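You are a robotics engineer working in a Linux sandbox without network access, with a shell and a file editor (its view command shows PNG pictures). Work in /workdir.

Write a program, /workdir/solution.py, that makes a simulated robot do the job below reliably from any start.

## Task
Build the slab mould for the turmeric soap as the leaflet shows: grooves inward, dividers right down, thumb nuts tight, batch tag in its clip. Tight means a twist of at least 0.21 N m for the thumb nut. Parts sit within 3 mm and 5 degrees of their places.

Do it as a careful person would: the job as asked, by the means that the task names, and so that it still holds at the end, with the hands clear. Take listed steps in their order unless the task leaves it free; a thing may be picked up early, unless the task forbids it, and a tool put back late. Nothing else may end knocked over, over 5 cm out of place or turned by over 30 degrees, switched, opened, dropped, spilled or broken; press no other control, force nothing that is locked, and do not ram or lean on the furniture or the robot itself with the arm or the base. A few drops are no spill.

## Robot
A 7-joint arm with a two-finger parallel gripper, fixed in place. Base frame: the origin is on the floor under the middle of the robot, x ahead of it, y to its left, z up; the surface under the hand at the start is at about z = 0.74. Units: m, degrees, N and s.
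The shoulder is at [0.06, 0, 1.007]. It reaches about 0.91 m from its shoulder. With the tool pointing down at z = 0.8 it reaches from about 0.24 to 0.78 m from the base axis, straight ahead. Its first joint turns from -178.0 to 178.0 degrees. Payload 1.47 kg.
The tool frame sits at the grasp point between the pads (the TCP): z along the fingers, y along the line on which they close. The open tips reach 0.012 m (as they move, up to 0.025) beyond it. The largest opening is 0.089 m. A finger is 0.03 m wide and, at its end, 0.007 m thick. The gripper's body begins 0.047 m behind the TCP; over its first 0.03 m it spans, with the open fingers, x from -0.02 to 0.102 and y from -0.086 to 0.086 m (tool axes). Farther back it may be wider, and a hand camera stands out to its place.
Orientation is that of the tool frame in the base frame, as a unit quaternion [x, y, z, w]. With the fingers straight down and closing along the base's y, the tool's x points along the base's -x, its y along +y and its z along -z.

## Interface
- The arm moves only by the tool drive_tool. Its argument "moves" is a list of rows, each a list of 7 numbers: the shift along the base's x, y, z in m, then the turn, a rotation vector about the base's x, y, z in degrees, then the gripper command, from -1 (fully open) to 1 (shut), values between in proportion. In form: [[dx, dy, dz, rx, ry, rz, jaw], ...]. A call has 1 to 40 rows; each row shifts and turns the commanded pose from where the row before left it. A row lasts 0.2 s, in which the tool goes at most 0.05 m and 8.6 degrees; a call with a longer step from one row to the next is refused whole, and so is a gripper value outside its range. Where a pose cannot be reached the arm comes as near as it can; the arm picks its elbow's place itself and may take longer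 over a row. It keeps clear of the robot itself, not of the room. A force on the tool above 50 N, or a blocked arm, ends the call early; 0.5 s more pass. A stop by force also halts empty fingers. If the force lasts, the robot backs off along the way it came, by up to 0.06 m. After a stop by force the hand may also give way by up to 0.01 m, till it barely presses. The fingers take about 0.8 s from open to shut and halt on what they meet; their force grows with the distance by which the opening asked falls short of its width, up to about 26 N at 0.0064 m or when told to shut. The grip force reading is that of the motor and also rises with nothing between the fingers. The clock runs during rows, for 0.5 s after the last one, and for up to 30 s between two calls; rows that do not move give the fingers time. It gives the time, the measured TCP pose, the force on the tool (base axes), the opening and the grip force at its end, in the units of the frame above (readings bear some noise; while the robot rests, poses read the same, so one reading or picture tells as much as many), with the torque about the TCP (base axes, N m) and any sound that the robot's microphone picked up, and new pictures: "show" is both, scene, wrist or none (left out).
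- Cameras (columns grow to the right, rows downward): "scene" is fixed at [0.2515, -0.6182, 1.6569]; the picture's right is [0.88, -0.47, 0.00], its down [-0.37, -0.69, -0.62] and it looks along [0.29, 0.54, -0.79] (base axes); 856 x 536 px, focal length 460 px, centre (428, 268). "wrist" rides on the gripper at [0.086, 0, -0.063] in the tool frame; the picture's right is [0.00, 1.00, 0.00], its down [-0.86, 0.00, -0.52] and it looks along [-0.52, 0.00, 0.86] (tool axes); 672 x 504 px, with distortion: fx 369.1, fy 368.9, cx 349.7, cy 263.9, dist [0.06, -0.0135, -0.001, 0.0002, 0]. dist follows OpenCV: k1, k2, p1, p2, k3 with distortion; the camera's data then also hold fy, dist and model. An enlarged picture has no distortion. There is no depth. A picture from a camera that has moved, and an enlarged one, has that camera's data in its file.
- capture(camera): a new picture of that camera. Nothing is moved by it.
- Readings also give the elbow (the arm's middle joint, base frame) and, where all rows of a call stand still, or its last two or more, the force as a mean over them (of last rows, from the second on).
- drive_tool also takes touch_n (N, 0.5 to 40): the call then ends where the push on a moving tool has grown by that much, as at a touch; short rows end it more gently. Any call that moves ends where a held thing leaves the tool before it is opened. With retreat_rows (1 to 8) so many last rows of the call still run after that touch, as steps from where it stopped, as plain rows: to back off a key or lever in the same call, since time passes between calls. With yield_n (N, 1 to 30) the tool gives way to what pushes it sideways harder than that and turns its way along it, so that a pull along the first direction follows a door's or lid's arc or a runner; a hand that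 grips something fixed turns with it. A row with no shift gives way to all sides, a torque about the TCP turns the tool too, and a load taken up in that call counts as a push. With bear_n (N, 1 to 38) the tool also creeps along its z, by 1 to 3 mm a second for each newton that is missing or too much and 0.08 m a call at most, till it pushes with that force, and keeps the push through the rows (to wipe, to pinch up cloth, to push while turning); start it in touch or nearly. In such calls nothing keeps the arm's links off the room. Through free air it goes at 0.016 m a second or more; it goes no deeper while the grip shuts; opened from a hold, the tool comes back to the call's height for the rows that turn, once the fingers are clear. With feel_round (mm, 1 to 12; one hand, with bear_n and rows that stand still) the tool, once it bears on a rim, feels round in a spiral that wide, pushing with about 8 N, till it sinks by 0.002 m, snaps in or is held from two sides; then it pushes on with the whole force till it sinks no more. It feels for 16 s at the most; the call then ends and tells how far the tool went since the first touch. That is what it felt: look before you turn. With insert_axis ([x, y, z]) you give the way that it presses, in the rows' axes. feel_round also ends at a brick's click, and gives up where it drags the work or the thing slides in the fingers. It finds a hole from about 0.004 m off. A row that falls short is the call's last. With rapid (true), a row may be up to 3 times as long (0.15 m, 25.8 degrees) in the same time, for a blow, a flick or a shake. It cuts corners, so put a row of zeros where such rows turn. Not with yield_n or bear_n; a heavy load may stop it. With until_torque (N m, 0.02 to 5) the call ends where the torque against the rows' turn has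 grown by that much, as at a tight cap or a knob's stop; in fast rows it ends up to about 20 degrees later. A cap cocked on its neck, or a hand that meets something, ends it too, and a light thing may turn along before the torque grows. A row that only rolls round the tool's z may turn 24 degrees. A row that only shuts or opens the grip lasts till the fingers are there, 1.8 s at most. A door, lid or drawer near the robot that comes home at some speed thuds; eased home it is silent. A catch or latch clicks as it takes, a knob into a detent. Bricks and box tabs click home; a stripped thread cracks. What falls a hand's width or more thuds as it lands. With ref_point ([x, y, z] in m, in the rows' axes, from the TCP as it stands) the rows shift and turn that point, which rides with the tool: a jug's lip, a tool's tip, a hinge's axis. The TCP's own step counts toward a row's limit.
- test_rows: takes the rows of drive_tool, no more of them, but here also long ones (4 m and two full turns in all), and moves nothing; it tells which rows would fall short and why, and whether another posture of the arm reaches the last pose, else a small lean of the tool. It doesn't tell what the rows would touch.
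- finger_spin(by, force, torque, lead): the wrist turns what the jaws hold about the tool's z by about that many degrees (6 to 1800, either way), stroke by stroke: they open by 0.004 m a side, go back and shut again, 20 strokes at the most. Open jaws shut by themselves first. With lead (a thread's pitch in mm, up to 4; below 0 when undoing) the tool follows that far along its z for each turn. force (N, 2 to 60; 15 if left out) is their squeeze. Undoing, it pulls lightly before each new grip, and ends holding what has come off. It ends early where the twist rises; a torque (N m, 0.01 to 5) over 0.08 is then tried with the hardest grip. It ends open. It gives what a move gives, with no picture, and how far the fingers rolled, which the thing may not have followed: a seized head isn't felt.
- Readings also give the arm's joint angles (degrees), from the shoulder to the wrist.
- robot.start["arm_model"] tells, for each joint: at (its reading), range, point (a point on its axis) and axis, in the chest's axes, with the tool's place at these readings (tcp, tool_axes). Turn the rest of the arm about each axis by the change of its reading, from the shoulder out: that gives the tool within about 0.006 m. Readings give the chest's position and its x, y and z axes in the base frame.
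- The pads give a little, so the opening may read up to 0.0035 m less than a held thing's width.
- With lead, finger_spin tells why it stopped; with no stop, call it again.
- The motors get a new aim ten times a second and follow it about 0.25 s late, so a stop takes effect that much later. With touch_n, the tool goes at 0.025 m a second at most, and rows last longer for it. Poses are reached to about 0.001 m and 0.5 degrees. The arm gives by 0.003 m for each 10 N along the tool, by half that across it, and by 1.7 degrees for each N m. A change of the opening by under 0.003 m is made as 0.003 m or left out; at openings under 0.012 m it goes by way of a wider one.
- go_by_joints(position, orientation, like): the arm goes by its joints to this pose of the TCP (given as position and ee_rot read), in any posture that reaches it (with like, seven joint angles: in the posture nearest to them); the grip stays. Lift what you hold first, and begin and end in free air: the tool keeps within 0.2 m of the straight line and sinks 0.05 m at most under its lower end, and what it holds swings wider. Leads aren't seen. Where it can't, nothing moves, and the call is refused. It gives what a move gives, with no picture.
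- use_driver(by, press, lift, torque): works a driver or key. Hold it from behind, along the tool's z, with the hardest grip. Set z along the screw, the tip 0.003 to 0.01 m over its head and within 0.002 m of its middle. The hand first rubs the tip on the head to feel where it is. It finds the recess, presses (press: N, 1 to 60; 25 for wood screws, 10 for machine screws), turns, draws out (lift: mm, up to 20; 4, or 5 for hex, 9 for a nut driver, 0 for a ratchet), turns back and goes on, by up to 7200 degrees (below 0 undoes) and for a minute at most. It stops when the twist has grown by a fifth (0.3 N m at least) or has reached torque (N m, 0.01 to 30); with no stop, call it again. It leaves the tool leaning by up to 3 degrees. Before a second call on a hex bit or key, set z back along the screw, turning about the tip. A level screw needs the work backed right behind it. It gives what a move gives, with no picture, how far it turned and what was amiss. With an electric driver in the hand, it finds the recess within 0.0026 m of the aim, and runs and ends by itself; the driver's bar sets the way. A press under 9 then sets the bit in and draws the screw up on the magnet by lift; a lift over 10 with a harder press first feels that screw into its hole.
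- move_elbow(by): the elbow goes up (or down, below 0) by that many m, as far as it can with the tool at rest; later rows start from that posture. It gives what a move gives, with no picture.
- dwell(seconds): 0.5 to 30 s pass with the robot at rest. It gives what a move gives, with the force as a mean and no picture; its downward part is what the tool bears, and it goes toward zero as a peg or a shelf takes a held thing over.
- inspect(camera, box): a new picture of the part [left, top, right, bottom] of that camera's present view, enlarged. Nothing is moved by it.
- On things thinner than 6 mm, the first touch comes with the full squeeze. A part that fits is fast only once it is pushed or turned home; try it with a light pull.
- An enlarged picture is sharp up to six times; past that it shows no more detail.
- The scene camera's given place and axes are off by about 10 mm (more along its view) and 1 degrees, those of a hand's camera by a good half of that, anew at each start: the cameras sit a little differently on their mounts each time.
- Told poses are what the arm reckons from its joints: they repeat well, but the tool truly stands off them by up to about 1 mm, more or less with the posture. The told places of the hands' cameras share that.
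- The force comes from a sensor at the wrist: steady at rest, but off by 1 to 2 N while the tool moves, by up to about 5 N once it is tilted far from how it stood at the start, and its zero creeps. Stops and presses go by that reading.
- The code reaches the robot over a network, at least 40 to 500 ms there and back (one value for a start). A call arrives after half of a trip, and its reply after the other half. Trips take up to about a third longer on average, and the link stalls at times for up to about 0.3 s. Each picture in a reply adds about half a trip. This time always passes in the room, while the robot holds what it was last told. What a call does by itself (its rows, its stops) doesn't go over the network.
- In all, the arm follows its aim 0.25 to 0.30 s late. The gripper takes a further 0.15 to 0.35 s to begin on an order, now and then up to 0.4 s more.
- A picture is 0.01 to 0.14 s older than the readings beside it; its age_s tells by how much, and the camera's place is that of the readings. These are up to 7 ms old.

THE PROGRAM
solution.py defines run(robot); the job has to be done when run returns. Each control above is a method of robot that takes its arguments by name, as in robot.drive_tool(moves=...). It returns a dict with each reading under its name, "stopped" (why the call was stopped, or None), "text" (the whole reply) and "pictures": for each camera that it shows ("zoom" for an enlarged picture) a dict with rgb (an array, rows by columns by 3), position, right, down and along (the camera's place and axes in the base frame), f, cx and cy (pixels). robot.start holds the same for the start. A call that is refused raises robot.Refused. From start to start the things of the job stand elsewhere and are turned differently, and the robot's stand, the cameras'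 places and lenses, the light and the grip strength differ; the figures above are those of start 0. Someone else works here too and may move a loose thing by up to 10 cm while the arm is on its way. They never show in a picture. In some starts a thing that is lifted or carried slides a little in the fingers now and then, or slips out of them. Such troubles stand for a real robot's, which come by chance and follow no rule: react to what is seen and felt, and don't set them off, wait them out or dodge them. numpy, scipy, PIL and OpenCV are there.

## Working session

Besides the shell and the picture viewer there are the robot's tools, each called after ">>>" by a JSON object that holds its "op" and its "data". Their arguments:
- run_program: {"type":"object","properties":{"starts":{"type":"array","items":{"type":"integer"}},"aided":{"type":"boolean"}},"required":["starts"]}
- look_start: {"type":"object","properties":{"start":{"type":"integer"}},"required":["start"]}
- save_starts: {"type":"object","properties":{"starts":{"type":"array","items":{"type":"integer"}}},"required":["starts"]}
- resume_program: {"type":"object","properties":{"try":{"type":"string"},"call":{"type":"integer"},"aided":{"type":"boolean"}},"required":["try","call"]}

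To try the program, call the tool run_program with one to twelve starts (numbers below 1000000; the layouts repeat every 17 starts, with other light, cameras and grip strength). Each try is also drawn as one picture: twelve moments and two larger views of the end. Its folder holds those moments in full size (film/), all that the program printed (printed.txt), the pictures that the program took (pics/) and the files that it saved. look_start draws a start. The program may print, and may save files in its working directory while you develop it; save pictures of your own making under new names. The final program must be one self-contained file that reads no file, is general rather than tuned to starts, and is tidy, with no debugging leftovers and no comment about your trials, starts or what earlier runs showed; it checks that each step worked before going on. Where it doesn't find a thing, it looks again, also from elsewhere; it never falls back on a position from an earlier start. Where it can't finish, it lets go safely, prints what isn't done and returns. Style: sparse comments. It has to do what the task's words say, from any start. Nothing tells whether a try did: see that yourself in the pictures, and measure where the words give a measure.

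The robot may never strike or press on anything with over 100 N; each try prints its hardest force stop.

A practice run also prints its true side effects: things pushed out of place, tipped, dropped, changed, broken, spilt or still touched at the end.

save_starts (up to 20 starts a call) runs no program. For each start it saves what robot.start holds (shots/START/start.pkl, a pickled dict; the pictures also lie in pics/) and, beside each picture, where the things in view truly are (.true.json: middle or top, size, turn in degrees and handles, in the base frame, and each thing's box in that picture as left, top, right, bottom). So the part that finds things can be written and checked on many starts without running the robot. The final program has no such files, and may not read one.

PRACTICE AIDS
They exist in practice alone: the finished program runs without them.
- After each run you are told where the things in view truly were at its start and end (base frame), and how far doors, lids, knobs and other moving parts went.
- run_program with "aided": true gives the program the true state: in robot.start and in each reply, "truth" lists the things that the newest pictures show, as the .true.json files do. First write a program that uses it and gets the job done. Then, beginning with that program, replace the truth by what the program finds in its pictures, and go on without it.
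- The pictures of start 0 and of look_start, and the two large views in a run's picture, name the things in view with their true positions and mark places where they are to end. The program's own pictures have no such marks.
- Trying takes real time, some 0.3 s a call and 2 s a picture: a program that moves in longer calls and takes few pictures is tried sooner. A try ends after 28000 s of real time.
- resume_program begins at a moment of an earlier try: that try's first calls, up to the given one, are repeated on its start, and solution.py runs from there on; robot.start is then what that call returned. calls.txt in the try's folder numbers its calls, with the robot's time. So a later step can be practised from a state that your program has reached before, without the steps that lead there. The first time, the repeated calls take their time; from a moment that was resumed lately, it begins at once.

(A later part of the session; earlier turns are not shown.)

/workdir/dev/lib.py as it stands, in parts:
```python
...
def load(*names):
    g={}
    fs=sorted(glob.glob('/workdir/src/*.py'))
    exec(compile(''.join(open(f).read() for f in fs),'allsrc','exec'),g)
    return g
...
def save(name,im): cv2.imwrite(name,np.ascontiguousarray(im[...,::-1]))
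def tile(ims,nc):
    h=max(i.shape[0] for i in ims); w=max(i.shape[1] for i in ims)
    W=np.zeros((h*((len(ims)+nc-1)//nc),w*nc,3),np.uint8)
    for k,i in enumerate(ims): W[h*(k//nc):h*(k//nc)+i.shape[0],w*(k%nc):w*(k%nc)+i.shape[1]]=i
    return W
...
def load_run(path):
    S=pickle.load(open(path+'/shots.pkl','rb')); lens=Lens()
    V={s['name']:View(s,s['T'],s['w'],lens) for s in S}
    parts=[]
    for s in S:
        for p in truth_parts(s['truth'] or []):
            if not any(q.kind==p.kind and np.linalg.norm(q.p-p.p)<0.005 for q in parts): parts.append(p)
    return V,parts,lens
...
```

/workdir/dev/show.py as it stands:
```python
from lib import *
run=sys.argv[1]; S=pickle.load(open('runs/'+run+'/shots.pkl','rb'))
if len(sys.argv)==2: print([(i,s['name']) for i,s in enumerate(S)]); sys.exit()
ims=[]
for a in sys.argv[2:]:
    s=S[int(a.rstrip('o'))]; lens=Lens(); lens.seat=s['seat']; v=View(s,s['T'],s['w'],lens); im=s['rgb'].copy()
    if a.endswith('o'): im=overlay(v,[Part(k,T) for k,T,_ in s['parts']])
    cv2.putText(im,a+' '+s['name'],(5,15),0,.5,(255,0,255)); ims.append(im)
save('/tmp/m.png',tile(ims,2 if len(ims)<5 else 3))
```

>>> {"op": "run_program", "data": {"starts": [1,13,6,5], "aided": true}}

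```text
start 1: the program ran to its end; ended at 478 s after 248 calls; force stops 0; side effects: none; picture: runs/011_start1/film.png
truly, at the start (base frame, m): mould base middle [0.511, 0.102, 0.786], turned -90.0 degrees; short mould wall middle [0.544, -0.294, 0.773], turned -7.0 degrees; long divider middle [0.489, 0.463, 0.773], turned 6.0 degrees; clamp bar middle [0.497, 0.381, 0.754], turned -84.0 degrees; long mould wall middle [0.479, 0.557, 0.773], turned -174.0 degrees; long mould wall middle [0.484, 0.507, 0.773], turned -174.0 degrees; long divider middle [0.492, 0.425, 0.773], turned 6.0 degrees; clamp bar middle [0.502, 0.334, 0.754], turned -84.0 degrees; short mould wall middle [0.538, -0.34, 0.773], turned -7.0 degrees; cross divider middle [0.565, -0.128, 0.773], turned -7.0 degrees; cross divider middle [0.56, -0.169, 0.773], turned -7.0 degrees; cross divider middle [0.554, -0.21, 0.773], turned -7.0 degrees; batch tag middle [0.374, -0.319, 0.789], turned -7.0 degrees; cross divider middle [0.549, -0.251, 0.773], turned -7.0 degrees; thumb nut middle [0.431, -0.112, 0.756], turned -97.0 degrees; thumb nut middle [0.363, -0.118, 0.756], turned -59.0 degrees
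truly, at the end (base frame, m): mould base middle [0.511, 0.102, 0.786], turned -90.0 degrees; short mould wall middle [0.51, -0.011, 0.785], turned 0.0 degrees; long divider middle [0.538, 0.103, 0.785], turned 90.0 degrees; clamp bar middle [0.51, -0.031, 0.816], turned -90.0 degrees; long mould wall middle [0.599, 0.103, 0.785], turned 90.0 degrees; long mould wall middle [0.422, 0.103, 0.785], turned -90.0 degrees; long divider middle [0.484, 0.103, 0.785], turned 90.0 degrees; clamp bar middle [0.51, 0.236, 0.816], turned -90.0 degrees; short mould wall middle [0.512, 0.217, 0.785], turned 180.0 degrees; cross divider middle [0.51, 0.037, 0.785], turned 0.0 degrees; cross divider middle [0.51, 0.081, 0.785], turned 0.0 degrees; cross divider middle [0.511, 0.125, 0.785], turned 0.0 degrees; batch tag middle [0.374, -0.319, 0.789], turned -7.0 degrees; cross divider middle [0.511, 0.17, 0.785], turned 0.0 degrees; thumb nut middle [0.373, -0.167, 0.756], turned -96.0 degrees; thumb nut middle [0.363, -0.118, 0.756], turned -59.0 degrees

start 13: the program ran to its end; ended at 154 s after 78 calls; force stops 0; side effects: none; picture: runs/011_start13/film.png
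truly, at the start (base frame, m): mould base middle [0.492, 0.157, 0.786], turned -87.0 degrees; short mould wall middle [0.561, -0.238, 0.773], turned 3.0 degrees; long divider middle [0.494, 0.515, 0.773], turned 4.0 degrees; clamp bar middle [0.501, 0.434, 0.754], turned -86.0 degrees; long mould wall middle [0.487, 0.609, 0.773], turned -176.0 degrees; long mould wall middle [0.491, 0.559, 0.773], turned -176.0 degrees; long divider middle [0.497, 0.478, 0.773], turned 4.0 degrees; clamp bar middle [0.504, 0.386, 0.754], turned -86.0 degrees; short mould wall middle [0.563, -0.284, 0.773], turned 3.0 degrees; cross divider middle [0.552, -0.071, 0.773], turned 3.0 degrees; cross divider middle [0.554, -0.112, 0.773], turned 3.0 degrees; cross divider middle [0.556, -0.153, 0.773], turned 3.0 degrees; batch tag middle [0.398, -0.292, 0.789], turned 3.0 degrees; cross divider middle [0.558, -0.194, 0.773], turned 3.0 degrees; thumb nut middle [0.435, -0.074, 0.756], turned -75.0 degrees; thumb nut middle [0.397, -0.125, 0.756], turned 122.0 degrees
truly, at the end (base frame, m): mould base middle [0.492, 0.157, 0.786], turned -87.0 degrees; short mould wall middle [0.499, 0.043, 0.785], turned 3.0 degrees; long divider middle [0.494, 0.515, 0.773], turned 4.0 degrees; clamp bar middle [0.501, 0.433, 0.754], turned -86.0 degrees; long mould wall middle [0.581, 0.162, 0.785], turned 93.0 degrees; long mould wall middle [0.405, 0.153, 0.785], turned -87.0 degrees; long divider middle [0.497, 0.477, 0.773], turned 4.0 degrees; clamp bar middle [0.504, 0.385, 0.754], turned -86.0 degrees; short mould wall middle [0.528, -0.226, 0.77], turned 5.0 degrees; cross divider middle [0.552, -0.071, 0.773], turned 3.0 degrees; cross divider middle [0.554, -0.112, 0.773], turned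 3.0 degrees; cross divider middle [0.556, -0.153, 0.773], turned 3.0 degrees; batch tag middle [0.398, -0.292, 0.789], turned 3.0 degrees; cross divider middle [0.558, -0.192, 0.773], turned 3.0 degrees; thumb nut middle [0.435, -0.074, 0.756], turned -75.0 degrees; thumb nut middle [0.397, -0.125, 0.756], turned 122.0 degrees

start 6: the program ran to its end; ended at 665 s after 271 calls; force stops 0; side effects: none; picture: runs/011_start6/film.png
truly, at the start (base frame, m): mould base middle [0.512, 0.164, 0.786], turned -88.0 degrees; short mould wall middle [0.585, -0.221, 0.773], turned 0.0 degrees; long divider middle [0.535, 0.494, 0.773], turned 0.0 degrees; clamp bar middle [0.535, 0.412, 0.754], turned -90.0 degrees; long mould wall middle [0.535, 0.588, 0.773], turned 180.0 degrees; long mould wall middle [0.535, 0.538, 0.773], turned 180.0 degrees; long divider middle [0.535, 0.456, 0.773], turned 0.0 degrees; clamp bar middle [0.535, 0.364, 0.754], turned -90.0 degrees; short mould wall middle [0.585, -0.267, 0.773], turned 0.0 degrees; cross divider middle [0.585, -0.054, 0.773], turned 0.0 degrees; cross divider middle [0.585, -0.095, 0.773], turned 0.0 degrees; cross divider middle [0.585, -0.136, 0.773], turned 0.0 degrees; batch tag middle [0.42, -0.267, 0.789], turned 0.0 degrees; cross divider middle [0.585, -0.177, 0.773], turned 0.0 degrees; thumb nut middle [0.468, -0.042, 0.756], turned 34.0 degrees; thumb nut middle [0.376, -0.094, 0.756], turned -156.0 degrees
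truly, at the end (base frame, m): mould base middle [0.575, 0.16, 0.786], turned -104.0 degrees; short mould wall middle [0.549, 0.05, 0.785], turned -14.0 degrees; long divider middle [0.602, 0.154, 0.785], turned 77.0 degrees; clamp bar middle [0.545, 0.031, 0.816], turned -103.0 degrees; long mould wall middle [0.661, 0.139, 0.785], turned 76.0 degrees; long mould wall middle [0.489, 0.182, 0.785], turned -103.0 degrees; long divider middle [0.549, 0.167, 0.785], turned 77.0 degrees; clamp bar middle [0.606, 0.291, 0.816], turned -103.0 degrees; short mould wall middle [0.602, 0.271, 0.785], turned 166.0 degrees; cross divider middle [0.56, 0.096, 0.785], turned -14.0 degrees; cross divider middle [0.57, 0.139, 0.785], turned -14.0 degrees; cross divider middle [0.581, 0.182, 0.785], turned -14.0 degrees; batch tag middle [0.42, -0.267, 0.789], turned 0.0 degrees; cross divider middle [0.591, 0.224, 0.785], turned -14.0 degrees; thumb nut middle [0.521, 0.311, 0.83], turned 160.0 degrees; thumb nut middle [0.376, -0.094, 0.756], turned -156.0 degrees

start 5: the program ran to its end; ended at 716 s after 275 calls; force stops 1, the hardest at 75 N; side effects: none; picture: runs/011_start5/film.png
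truly, at the start (base frame, m): mould base middle [0.477, 0.013, 0.786], turned -93.0 degrees; short mould wall middle [0.564, -0.395, 0.773], turned -1.0 degrees; long divider middle [0.485, 0.344, 0.773], turned 0.0 degrees; clamp bar middle [0.485, 0.262, 0.754], turned -90.0 degrees; long mould wall middle [0.605, 0.514, 0.765], turned -175.0 degrees; long mould wall middle [0.485, 0.388, 0.773], turned 180.0 degrees; long divider middle [0.485, 0.306, 0.773], turned 0.0 degrees; clamp bar middle [0.485, 0.214, 0.754], turned -90.0 degrees; short mould wall middle [0.563, -0.441, 0.773], turned -1.0 degrees; cross divider middle [0.566, -0.228, 0.773], turned -1.0 degrees; cross divider middle [0.565, -0.269, 0.773], turned -1.0 degrees; cross divider middle [0.565, -0.31, 0.773], turned -1.0 degrees; batch tag middle [0.398, -0.439, 0.789], turned -1.0 degrees; cross divider middle [0.564, -0.351, 0.773], turned -1.0 degrees; thumb nut middle [0.431, -0.226, 0.756], turned -91.0 degrees; thumb nut middle [0.371, -0.271, 0.756], turned -24.0 degrees
truly, at the end (base frame, m): mould base middle [0.374, 0.203, 0.786], turned -98.0 degrees; short mould wall middle [0.358, 0.091, 0.785], turned -9.0 degrees; long divider middle [0.347, 0.207, 0.785], turned 82.0 degrees; clamp bar middle [0.355, 0.069, 0.816], turned -98.0 degrees; long mould wall middle [0.462, 0.19, 0.785], turned 82.0 degrees; long mould wall middle [0.287, 0.216, 0.785], turned -98.0 degrees; long divider middle [0.401, 0.199, 0.785], turned 82.0 degrees; clamp bar middle [0.394, 0.336, 0.816], turned -99.0 degrees; short mould wall middle [0.39, 0.316, 0.785], turned 172.0 degrees; cross divider middle [0.383, 0.269, 0.785], turned -8.0 degrees; cross divider middle [0.377, 0.225, 0.785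], turned -8.0 degrees; cross divider middle [0.371, 0.181, 0.785], turned -9.0 degrees; batch tag middle [0.398, -0.439, 0.789], turned -1.0 degrees; cross divider middle [0.365, 0.138, 0.785], turned -9.0 degrees; thumb nut middle [0.442, 0.057, 0.83], turned 67.0 degrees; thumb nut middle [0.371, -0.271, 0.756], turned -24.0 degrees
```

```bash
cd /workdir
for s in 1 13 6 5; do echo == $s; grep -n "MOVED\|SLIP\|DROP\|STUCK\|Error\|Trouble:" runs/011_start$s/log.txt | cut -c1-220; done; echo; awk '/# thumb nut/{f=1} f' runs/011_start6/log.txt | cut -c1-520 | head -32
```

```text
== 1
191:DROP [([0.373, -0.167, 0.756], -96.0, 0), ([0.363, -0.118, 0.756], -59.0, 0)]
200:    log('DROP', [(t['centre'], t['yaw'], t['tilt']) for t in self.tr if KIND.get(t['name'], t['name']) == part.kind]); raise Trouble('drop')
202:<run_path>.Trouble: drop
== 13
13: in hand 0.56 [-0.7 -0.2 -0.9 -0.   0.   0.3] 0.89 [ 0.1  0.1 -5.9  0.   0.1  0.1] SLIP
27: in hand 0.58 [ 1.  -0.3 -0.4  0.  -0.1  0.1] 0.86 [ 0.5  0.  -4.5  0.   0.4  0.1] SLIP
56:DROP [([0.499, 0.043, 0.785], 3.0, 0), ([0.528, -0.226, 0.77], 5.0, 90)]
65:    log('DROP', [(t['centre'], t['yaw'], t['tilt']) for t in self.tr if KIND.get(t['name'], t['name']) == part.kind]); raise Trouble('drop')
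67:<run_path>.Trouble: drop
== 6
206:DROP [([0.521, 0.311, 0.83], 160.0, 0), ([0.376, -0.094, 0.756], -156.0, 0)]
215:    log('DROP', [(t['centre'], t['yaw'], t['tilt']) for t in self.tr if KIND.get(t['name'], t['name']) == part.kind]); raise Trouble('drop')
217:<run_path>.Trouble: drop
== 5
208:DROP [([0.442, 0.057, 0.83], 67.0, 0), ([0.371, -0.271, 0.756], -24.0, 0)]
217:    log('DROP', [(t['centre'], t['yaw'], t['tilt']) for t in self.tr if KIND.get(t['name'], t['name']) == part.kind]); raise Trouble('drop')
219:<run_path>.Trouble: drop

# thumb nut [468. -42. 756.]
 plan place 0 pitch 0 cost 1.48
 pre [ 0.7 61. ] [-0.61 -0.56 -0.05  0.    0.    0.  ]
  gripped  458 e [-1.1  1.2  0.   0.3 -0.  -0.1] F [0.19 0.13 0.47] M [ 0.   -0.04 -0.02] w27.9 
  lifted   460 e [-0.8  1.  -0.3  0.1  0.1 -0.1] F [0.04 0.   0.64] M [-0.   -0.01 -0.01] w27.9 
  hover    464 e [ 0.4  1.4  0.2  0.1  0.1 -0.2] F [ 0.22 -0.35  0.67] M [-0.04 -0.01 -0.01] w27.9 
 in hand 0.84 [-0.1 -0.   0.  -0.   0.  -0. ] 0.73 [ 0.2  0.9  0.5  0.  -1.8  0. ] 
 mould [  0.91 364.  ] [ 0.03 -0.56  0.18  0.   -0.02 -0.  ]
  settled 1 [ 0.2   0.4  -0.49  0.23  0.1   0.24]
  on stud  473 e [-0.5  1.  -0.1  0.1  0.1  0.3] F [-0.3  -0.01  0.1 ] M [-0.02 -0.05 -0.02] w27.9 stopped in row 7: the force on the
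   left 9.9
  spin left 8.4 [ -0.49   0.14  -8.39   0.11   1.07 120.26] 159.5 'chest axes: [[1.0, 0.0, 0.0], [0.0, 1.0, 0.0], [0.0, 0.0, 1.0]]\nfingers rolled: 1020.0\nstrokes: 7' None ['mean force', 'fingers rolled', 'strokes']
  spin left 5.5 [ -0.09   0.17  -5.49  -0.58   0.61 110.82] 150.1 'chest axes: [[1.0, 0.0, 0.0], [0.0, 1.0, 0.0], [0.0, 0.0, 1.0]]\nfingers rolled: 890.0\nstrokes: 6' None ['mean force', 'fingers rolled', 'strokes']
  spin left 4.1 [ -0.91   0.95  -4.1   -1.16  -0.27 -59.34] -17.7 'chest axes: [[1.0, 0.0, 0.0], [0.0, 1.0, 0.0], [0.0, 0.0, 1.0]]\nfingers rolled: 419.0\nstrokes: 5\nstopped: the twist at the wrist rose to the torque asked for' the twist at the wrist rose to the torque asked for ['mean force', 'fingers rolled', 'strokes']
 over [   0.93 1805.  ] [-0.17  0.41 -0.12  0.01  0.01  0.01]
   1,-0.3|0.98) cd(0.7,0.5,-0.5|0.98) cd(0.3,-0.2,-0.3|0.98) cd(0.8,0.7,-0.4|0.98) tn(0.2,0.2,0.0|0.77)
# thumb nut [420. 295. 830.]
 plan place 1 pitch 0 cost 1.57
 pre [0.88 7.  ] [-0.38 -1.46  0.    0.    0.    0.  ]
  gripped  660 e [-0.2  1.3  0.6 -0.3  0.1  0.1] F [-0.38  1.59 -0.63] M [-0.23  0.08  0.03] w27.9 
  lifted   662 e [ 4.2  1.9  5.6 -0.3  0.4  0.4] F [ 6.04 -0.19 12.31] M [-0.02  0.19  0.01] w27.9 
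  hover    664 e [-0.7  0.   0.4 -0.1  0.1  0.3] F [ 0.07 -0.31 -0.1 ] M [-0.04 -0.02 -0.01] w0.0 stopped in row 8: the held thing l
DROP [([0.521, 0.311, 0.83], 160.0, 0), ([0.376, -0.094, 0.756], -156.0, 0)]
Traceback (most recent call last):
  File "solution.py", line 799, in run
    job.build(list(PLACES))
    ~~~~~~~~~^^^^^^^^^^^^^^
  File "solution.py", line 792, in build
    self.fit_in(part, G, PLACES[kind][i] @ turn)
    ~~~~~~~~~~~^^^^^^^^^^^^^^^^^^^^^^^^^^^^^^^^^
  File "solution.py", line 713, in fit_in
    log('DROP', [(t['centre'], t['yaw'], t['tilt']) for t in self.tr if KIND.get(t['name'], t['name']) == part.kind]); raise Trouble('drop')
```

```bash
cd /workdir && sed -n 184,191p runs/011_start1/log.txt | cut -c1-170; echo; sed -n 48,56p runs/011_start13/log.txt | cut -c1-170; echo; grep -h "spin\|on stud" runs/011_start5/log.txt | sed 's/chest axes.*0\]\]//' | cut -c1-200; grep -h "  entry" runs/011_start*/log.txt | awk '{print}' | sort -k5 | wc -l; grep -h "left [-0-9]" runs/011_start[156]/log.txt | grep -v spin | awk '{printf "%s ",$2}'; python dev/show.py 011_start13 | tail -c 200; python dev/show.py 011_start1 | tail -c 200;  python dev/show.py 011_start6 | tail -c 250
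```

```text
   4,-0.3|0.86) cd(-0.2,0.5,-0.1|0.99) cd(-0.3,0.1,0.1|0.98) cd(0.5,1.0,0.0|0.96) cd(-0.2,1.3,0.0|0.94)
# thumb nut [ 431. -112.  756.]
 plan place 0 pitch 0 cost 0.61
 pre [ 0.8 60. ] [-1.08 -0.34 -0.04  0.    0.   -0.  ]
  gripped  472 e [ 0.6 -0.1  0.1 -0.2  0.2 -0. ] F [-0.13  0.04  0.37] M [0.02 0.03 0.  ] w0.0 
  lifted   474 e [ 0.4 -0.5 -0.3 -0.2  0.2 -0. ] F [-0.22  0.1   0.55] M [-0.    0.04  0.01] w0.0 
  hover    478 e [ 1.   0.1  0.3 -0.2 -0.1 -0. ] F [-0.13 -0.28  0.54] M [0.01 0.02 0.01] w0.0 
DROP [([0.373, -0.167, 0.756], -96.0, 0), ([0.363, -0.118, 0.756], -59.0, 0)]

 over [   0.94 1188.  ] [-0.06  0.19 -0.24  0.02  0.02  0.  ]
    sw(0.7,-0.2,0.2|0.95) lw(-0.2,-0.4,0.0|0.96) lw(0.3,0.1,-0.0|0.94)
# short wall [ 563. -284.  773.]
 plan place 1 pitch 0 cost 2.59
 pre [  0.86 111.  ] [0.57 0.61 0.1  0.   0.   0.11]
  gripped  150 e [-0.3  0.3  0.   0.1 -0.1  0. ] F [ 0.3  -0.07 -0.16] M [ 0.01 -0.05 -0.01] w12.0 
  lifted   152 e [-0.4  0.4  0.1  0.1 -0.1  0. ] F [0.38 0.16 0.4 ] M [ 0.03 -0.05 -0.01] w12.0 
  hover    154 e [ 0.8  0.5 -0.   0.2  0.1  0.2] F [ 0.22  0.01 -0.4 ] M [-0.01 -0.03 -0.02] w0.0 stopped in row 7: the held thing l
DROP [([0.499, 0.043, 0.785], 3.0, 0), ([0.528, -0.226, 0.77], 5.0, 90)]

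  on stud  519 e [-0.9 -0.1 -0.1  0.1 -0.1  0. ] F [-0.22 -0.49  0.2 ] M [-0.09 -0.04 -0.01] w27.9 stopped in row 7: the force on the
  spin left 8.3 [   0.63    0.89   -8.32   -1.01    0.46 -161.32] 175.4 '\nfingers rolled: 1100.0\nstrokes: 7' None ['mean force', 'fingers rolled', 'strokes']
  spin left 6.8 [   0.41    0.51   -6.82   -1.37   -0.69 -163.77] 175.6 '\nfingers rolled: 900.0\nstrokes: 6' None ['mean force', 'fingers rolled', 'strokes']
  spin left 6.3 [  0.51   0.4   -6.32  -0.29   0.67 -18.26] -30.9 '\nfingers rolled: 372.0\nstrokes: 5\nstopped: the twist at the wrist rose to the torque asked for' the twist at the wrist rose to the
39
-0.8 0.1 -0.1 0.0 -0.4 0.4 0.1 0.4 0.5 0.3 -0.3 -0.6 -0.6 -0.1 -0.0 -0.4 0.5 0.4 0.8 0.4 0.8 0.4 0.1 0.3 10.3 -0.0 -0.6 0.0 0.1 0.4 0.7 0.4 0.3 0.0 0.3 -0.4 -0.1 9.9  (7, 'overview'), (8, 'pre long wall'), (9, 'hover long wall'), (10, 'overview'), (11, 'pre short wall'), (12, 'hover short wall'), (13, 'overview'), (14, 'pre short wall'), (15, 'hover short wall')]
, (34, 'overview'), (35, 'pre clamp bar'), (36, 'hover clamp bar'), (37, 'overview'), (38, 'pre clamp bar'), (39, 'hover clamp bar'), (40, 'overview'), (41, 'pre thumb nut'), (42, 'hover thumb nut')]
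clamp bar'), (36, 'hover clamp bar'), (37, 'overview'), (38, 'pre clamp bar'), (39, 'hover clamp bar'), (40, 'overview'), (41, 'pre thumb nut'), (42, 'hover thumb nut'), (43, 'spun'), (44, 'overview'), (45, 'pre thumb nut'), (46, 'hover thumb nut')]
```

View /workdir/runs/011_start13/film.png

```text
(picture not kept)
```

```bash
cd /workdir
python - <<'EOF'
import sys; sys.path.insert(0,'dev')
from lib import *
A={s['name']:s for s in pickle.load(open('runs/003_start6/shots.pkl','rb'))}
S=pickle.load(open('runs/011_start6/shots.pkl','rb'))
V,_,_=load_run('runs/007_start19')
g=lambda im:(255*(np.clip(im,0,255)/255)**.6).astype(np.uint8)
def crop(im,x,y,w,k): return cv2.resize(g(im)[y:y+w,x:x+w],None,fx=k,fy=k,interpolation=cv2.INTER_CUBIC)
save('/tmp/m.png',tile([g(A['nut_0']['rgb'])[30:470,116:556],crop(S[42]['rgb'],270,270,147,3),crop(V['c3'].rgb,575,10,88,5),crop(S[43]['rgb'],240,250,220,2),crop(S[41]['rgb'],290,190,110,4),crop(A['b2_clip']['rgb'],116,30,440,1)],3))
EOF
```

```text
(no output)
```

View /tmp/m.png

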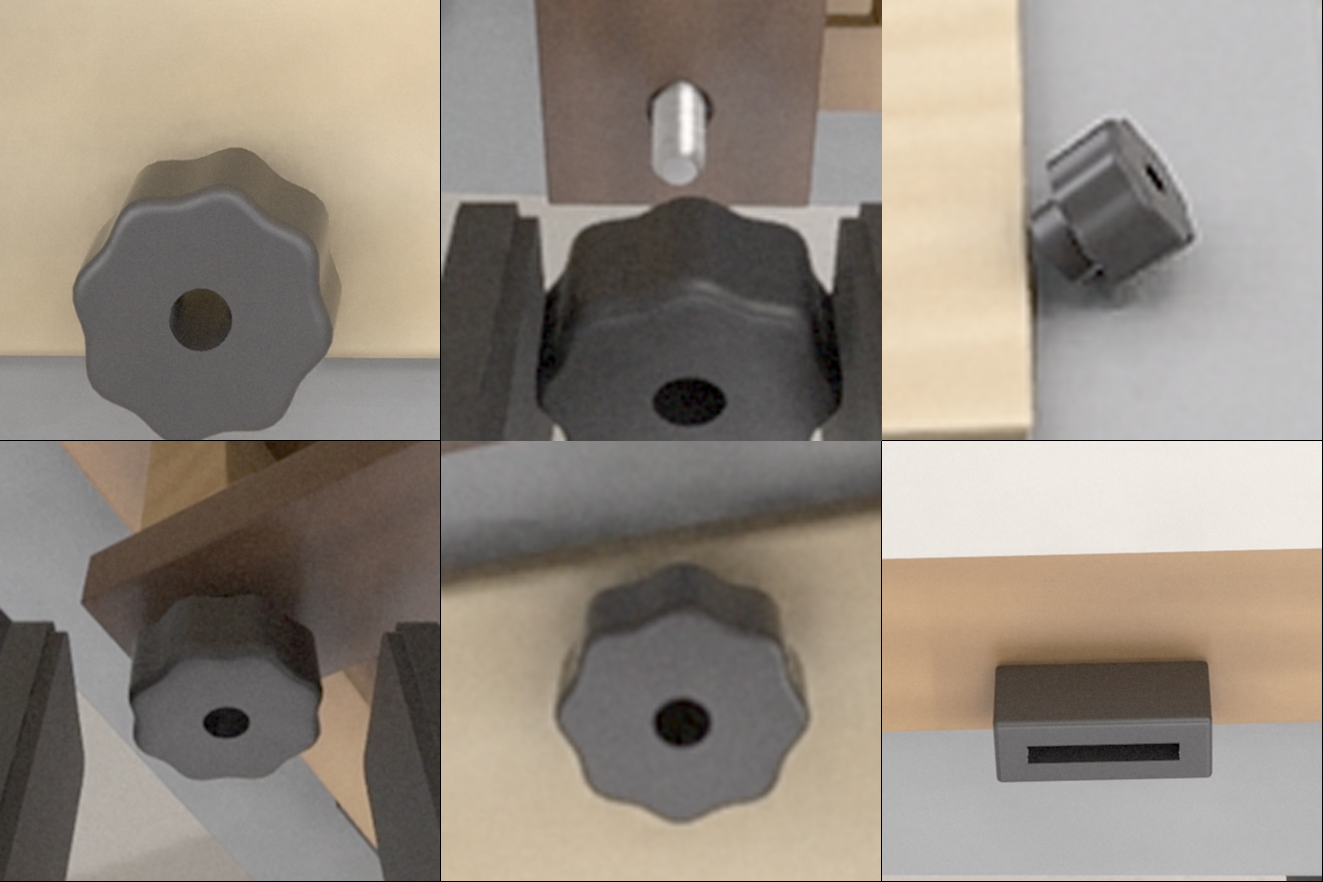

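```bash
cd /workdir && ls && wc -l src/*.py dev/*.py && cat src/a_base.py src/b_arm.py
```

```text
__pycache__
all.txt
dev
pics
runs
shots
solution.py
src
start0
   74 src/a_base.py
  134 src/b_arm.py
  154 src/c_shapes.py
  181 src/d_edges.py
   52 dev/cal0.py
   33 dev/e2.py
   34 dev/e3.py
   36 dev/e4.py
  168 dev/job0.py
  259 dev/job1.py
   18 dev/kin.py
   53 dev/lib.py
   53 dev/meas.py
   25 dev/meas2.py
   49 dev/mini.py
   11 dev/mont.py
    9 dev/show.py
   18 dev/t1.py
   12 dev/t2.py
   15 dev/t3.py
   32 dev/t4.py
   18 dev/t5.py
   25 dev/t6.py
   36 dev/t7.py
   19 dev/t8.py
 1518 total
"""Builds the slab mould: finds every part with the hand camera, fits it to its place and checks it."""
import cv2
import numpy as np
from numpy.linalg import inv, norm
from scipy.spatial.transform import Rotation

MM = 1e-3
DEG = np.pi / 180
EX, EY, EZ = np.eye(3)


class Trouble(Exception):
    """A step that cannot be finished."""


# ---------------------------------------------------------------- poses

def rot(axis, angle):
    return Rotation.from_rotvec(np.asarray(axis, float) * angle).as_matrix()


def pose(p=(0, 0, 0), R=None):
    T = np.eye(4)
    T[:3, 3] = p
    if R is not None:
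        T[:3, :3] = R
    return T


def apply(T, P):
    return np.asarray(P) @ T[:3, :3].T + T[:3, 3]


def shifted(T, d):
    return pose(T[:3, 3] + d, T[:3, :3])


def twist(d):
    return pose(d[:3], Rotation.from_rotvec(d[3:]).as_matrix())


def rotvec(R):
    return Rotation.from_matrix(R).as_rotvec()


def untwist(T):
    return np.r_[T[:3, 3], rotvec(T[:3, :3])]


def unit(v):
    return v / np.maximum(norm(v, axis=-1, keepdims=True), 1e-12)


def heading(v):
    return np.arctan2(v[1], v[0])


def wrap(a):
    return (a + np.pi) % (2 * np.pi) - np.pi


def hand(yaw, pitch=0.0):
    """Fingers down, the camera's side toward yaw, and the fingers swung toward that side by pitch."""
    return rot(EZ, yaw) @ rot(EX, np.pi) @ rot(EY, pitch)


def jaw_for(opening):
    return float(np.clip(0.978 - opening / 0.0452, -1, 1))


def tip_reach(opening):
    """How far the fingertips stand beyond the TCP."""
    return np.interp(opening, [0, 0.02, 0.035, 0.05, 0.065, 0.089], [0.0248, 0.0248, 0.024, 0.0224, 0.0196, 0.012])


# ---------------------------------------------------------------- arm

class Arm:
    STRETCH = 0.634

    def __init__(self, robot):
        self.robot = robot
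        self.reply = robot.start
        self.jaw = -1.0
        self.aim = self.T
        model = robot.start["arm_model"]
        chest = pose(robot.start["chest position"], np.array(robot.start["chest axes"]).T)
        self.at = np.radians(model["at"])
        self.limits = np.radians(model["range"])
        self.points = apply(chest, model["point"])
        self.axes = unit(np.array(model["axis"]) @ chest[:3, :3].T)
        self.home = chest @ pose(model["tcp"], np.array(model["tool_axes"]).T)
        self.shoulder = self.points[1]

    @property
    def T(self):
        return pose(self.reply["position"], Rotation.from_quat(self.reply["ee_rot"]).as_matrix())

    @property
    def force(self):
        return np.array(self.reply["wrist_force"])

    @property
    def opening(self):
        return self.reply["gripper_width"]

    def forward(self, q):
        T, J = np.eye(4), np.zeros((6, 7))
        for i in range(7):
            axis, point = T[:3, :3] @ self.axes[i], apply(T, self.points[i])
            J[:3, i], J[3:, i] = np.cross(point, axis), axis
            R = rot(self.axes[i], q[i] - self.at[i])
            T = T @ pose(self.points[i] - R @ self.points[i], R)
        T = T @ self.home
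        J[:3] += np.cross(J[3:].T, T[:3, 3]).T
        return T, J

    def posture(self, T):
        """Joint angles for T with the elbow up."""
        q = np.array([self.bearing(T), 0.3, 0, 1.7, 0, 1.2, -self.swivel(T)])
        free = [0, 1, 3, 4, 5, 6]
        for _ in range(60):
            now, J = self.forward(q)
            e = np.r_[T[:3, 3] - now[:3, 3], rotvec(T[:3, :3] @ now[:3, :3].T)]
            J = J[:, free]
            q[free] += np.clip(J.T @ np.linalg.solve(J @ J.T + 1e-4 * np.eye(6), e), -0.25, 0.25)
        return np.clip(q, self.limits[:, 0], self.limits[:, 1])

    def bearing(self, T):
        return heading(T[:3, 3] - self.shoulder)

    def swivel(self, T):
        """Turn of the hand from the middle of the wrist's range."""
        return wrap(heading(T[:3, 1]) + np.pi / 2 - self.bearing(T))

    def stretch(self, T):
        """Distance from shoulder to wrist that T needs."""
        d = T[:3, 3] - 0.247 * T[:3, 2] - self.shoulder
        along = d @ T[:3, 2]
        return np.hypot(norm(d - along * T[:3, 2]) - 0.076, along)

    def reaches(self, T):
        return 0.2 < self.stretch(T) < self.STRETCH and abs(self.swivel(T)) < 165 * DEG

    def drive(self, poses, **options):
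        """One row for each pose. Returns why it stopped, or None."""
        for first in range(0, len(poses), 40):
            path = [self.aim] + list(poses[first:first + 40])
            rows = [[*(b[:3, 3] - a[:3, 3]), *np.degrees(rotvec(b[:3, :3] @ a[:3, :3].T)), self.jaw]
                    for a, b in zip(path, path[1:])]
            self.reply = self.robot.drive_tool(moves=np.round(rows, 6).tolist(), **options)
            self.aim = path[-1]
            if self.reply["stopped"]:
                here = self.T
                spans = [(a, b) for a, b in zip(path, path[1:])]
                near = [self.between(a, b, s) for a, b in spans for s in np.linspace(0, 1, 11)]
                self.aim = min(near, key=lambda T: norm(untwist(inv(here) @ T) * [1, 1, 1, .1, .1, .1]))
                return self.reply["stopped"]
        return None

    @staticmethod
    def between(a, b, s):
        R = Rotation.from_rotvec(s * rotvec(b[:3, :3] @ a[:3, :3].T)).as_matrix() @ a[:3, :3]
        return pose(a[:3, 3] + s * (b[:3, 3] - a[:3, 3]), R)

    def line(self, a, b, step=0.04, turn=8 * DEG):
        """Poses from a to b, turning the way that keeps the wrist in its range."""
        yaw = self.swivel(b) - self.swivel(a) + wrap(self.bearing(b) - self.bearing(a))
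        back = pose(b[:3, 3], rot(EZ, -yaw) @ b[:3, :3])
        angle = np.hypot(yaw, norm(rotvec(back[:3, :3] @ a[:3, :3].T)))
        n = int(max(1, np.ceil(norm(b[:3, 3] - a[:3, 3]) / step), np.ceil(angle / turn)))
        poses = []
        for s in np.arange(1, n + 1) / n:
            T = self.between(a, back, s)
            poses.append(pose(T[:3, 3], rot(EZ, s * yaw) @ T[:3, :3]))
        return poses

    def move(self, *goals, step=0.04, turn=8 * DEG, rest=0, **options):
        poses = [self.aim]
        for goal in goals:
            poses += self.line(poses[-1], goal, step, turn)
        return self.drive(poses[1:] + [poses[-1]] * rest, **options)

    def unwind(self):
        """Turns the wrist to the middle of its range."""
        last = -np.radians(self.reply["joint angles"][6])
        turn = -(last + wrap(self.swivel(self.aim) - last))
        n = int(abs(turn) / (8 * DEG)) + 1
        self.drive([pose(self.aim[:3, 3], rot(EZ, turn * k / n) @ self.aim[:3, :3]) for k in range(1, n + 1)])

    def elbow_up(self):
        """Brings the arm back to its upright posture where it has drifted from it."""
        if abs(self.reply["joint angles"][2]) < 35:
            return
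        try:
            self.reply = self.robot.go_by_joints(position=self.aim[:3, 3].tolist(),
                                                 orientation=Rotation.from_matrix(self.aim[:3, :3]).as_quat().tolist(),
                                                 like=np.degrees(self.posture(self.aim)).tolist())
        except self.robot.Refused:
            pass

    def grip(self, opening):
        self.jaw = 1.0 if opening <= 0 else jaw_for(opening)
        return self.drive([self.aim] * 3)

    def wait(self, seconds=0.6):
        self.reply = self.robot.dwell(seconds=seconds)
```

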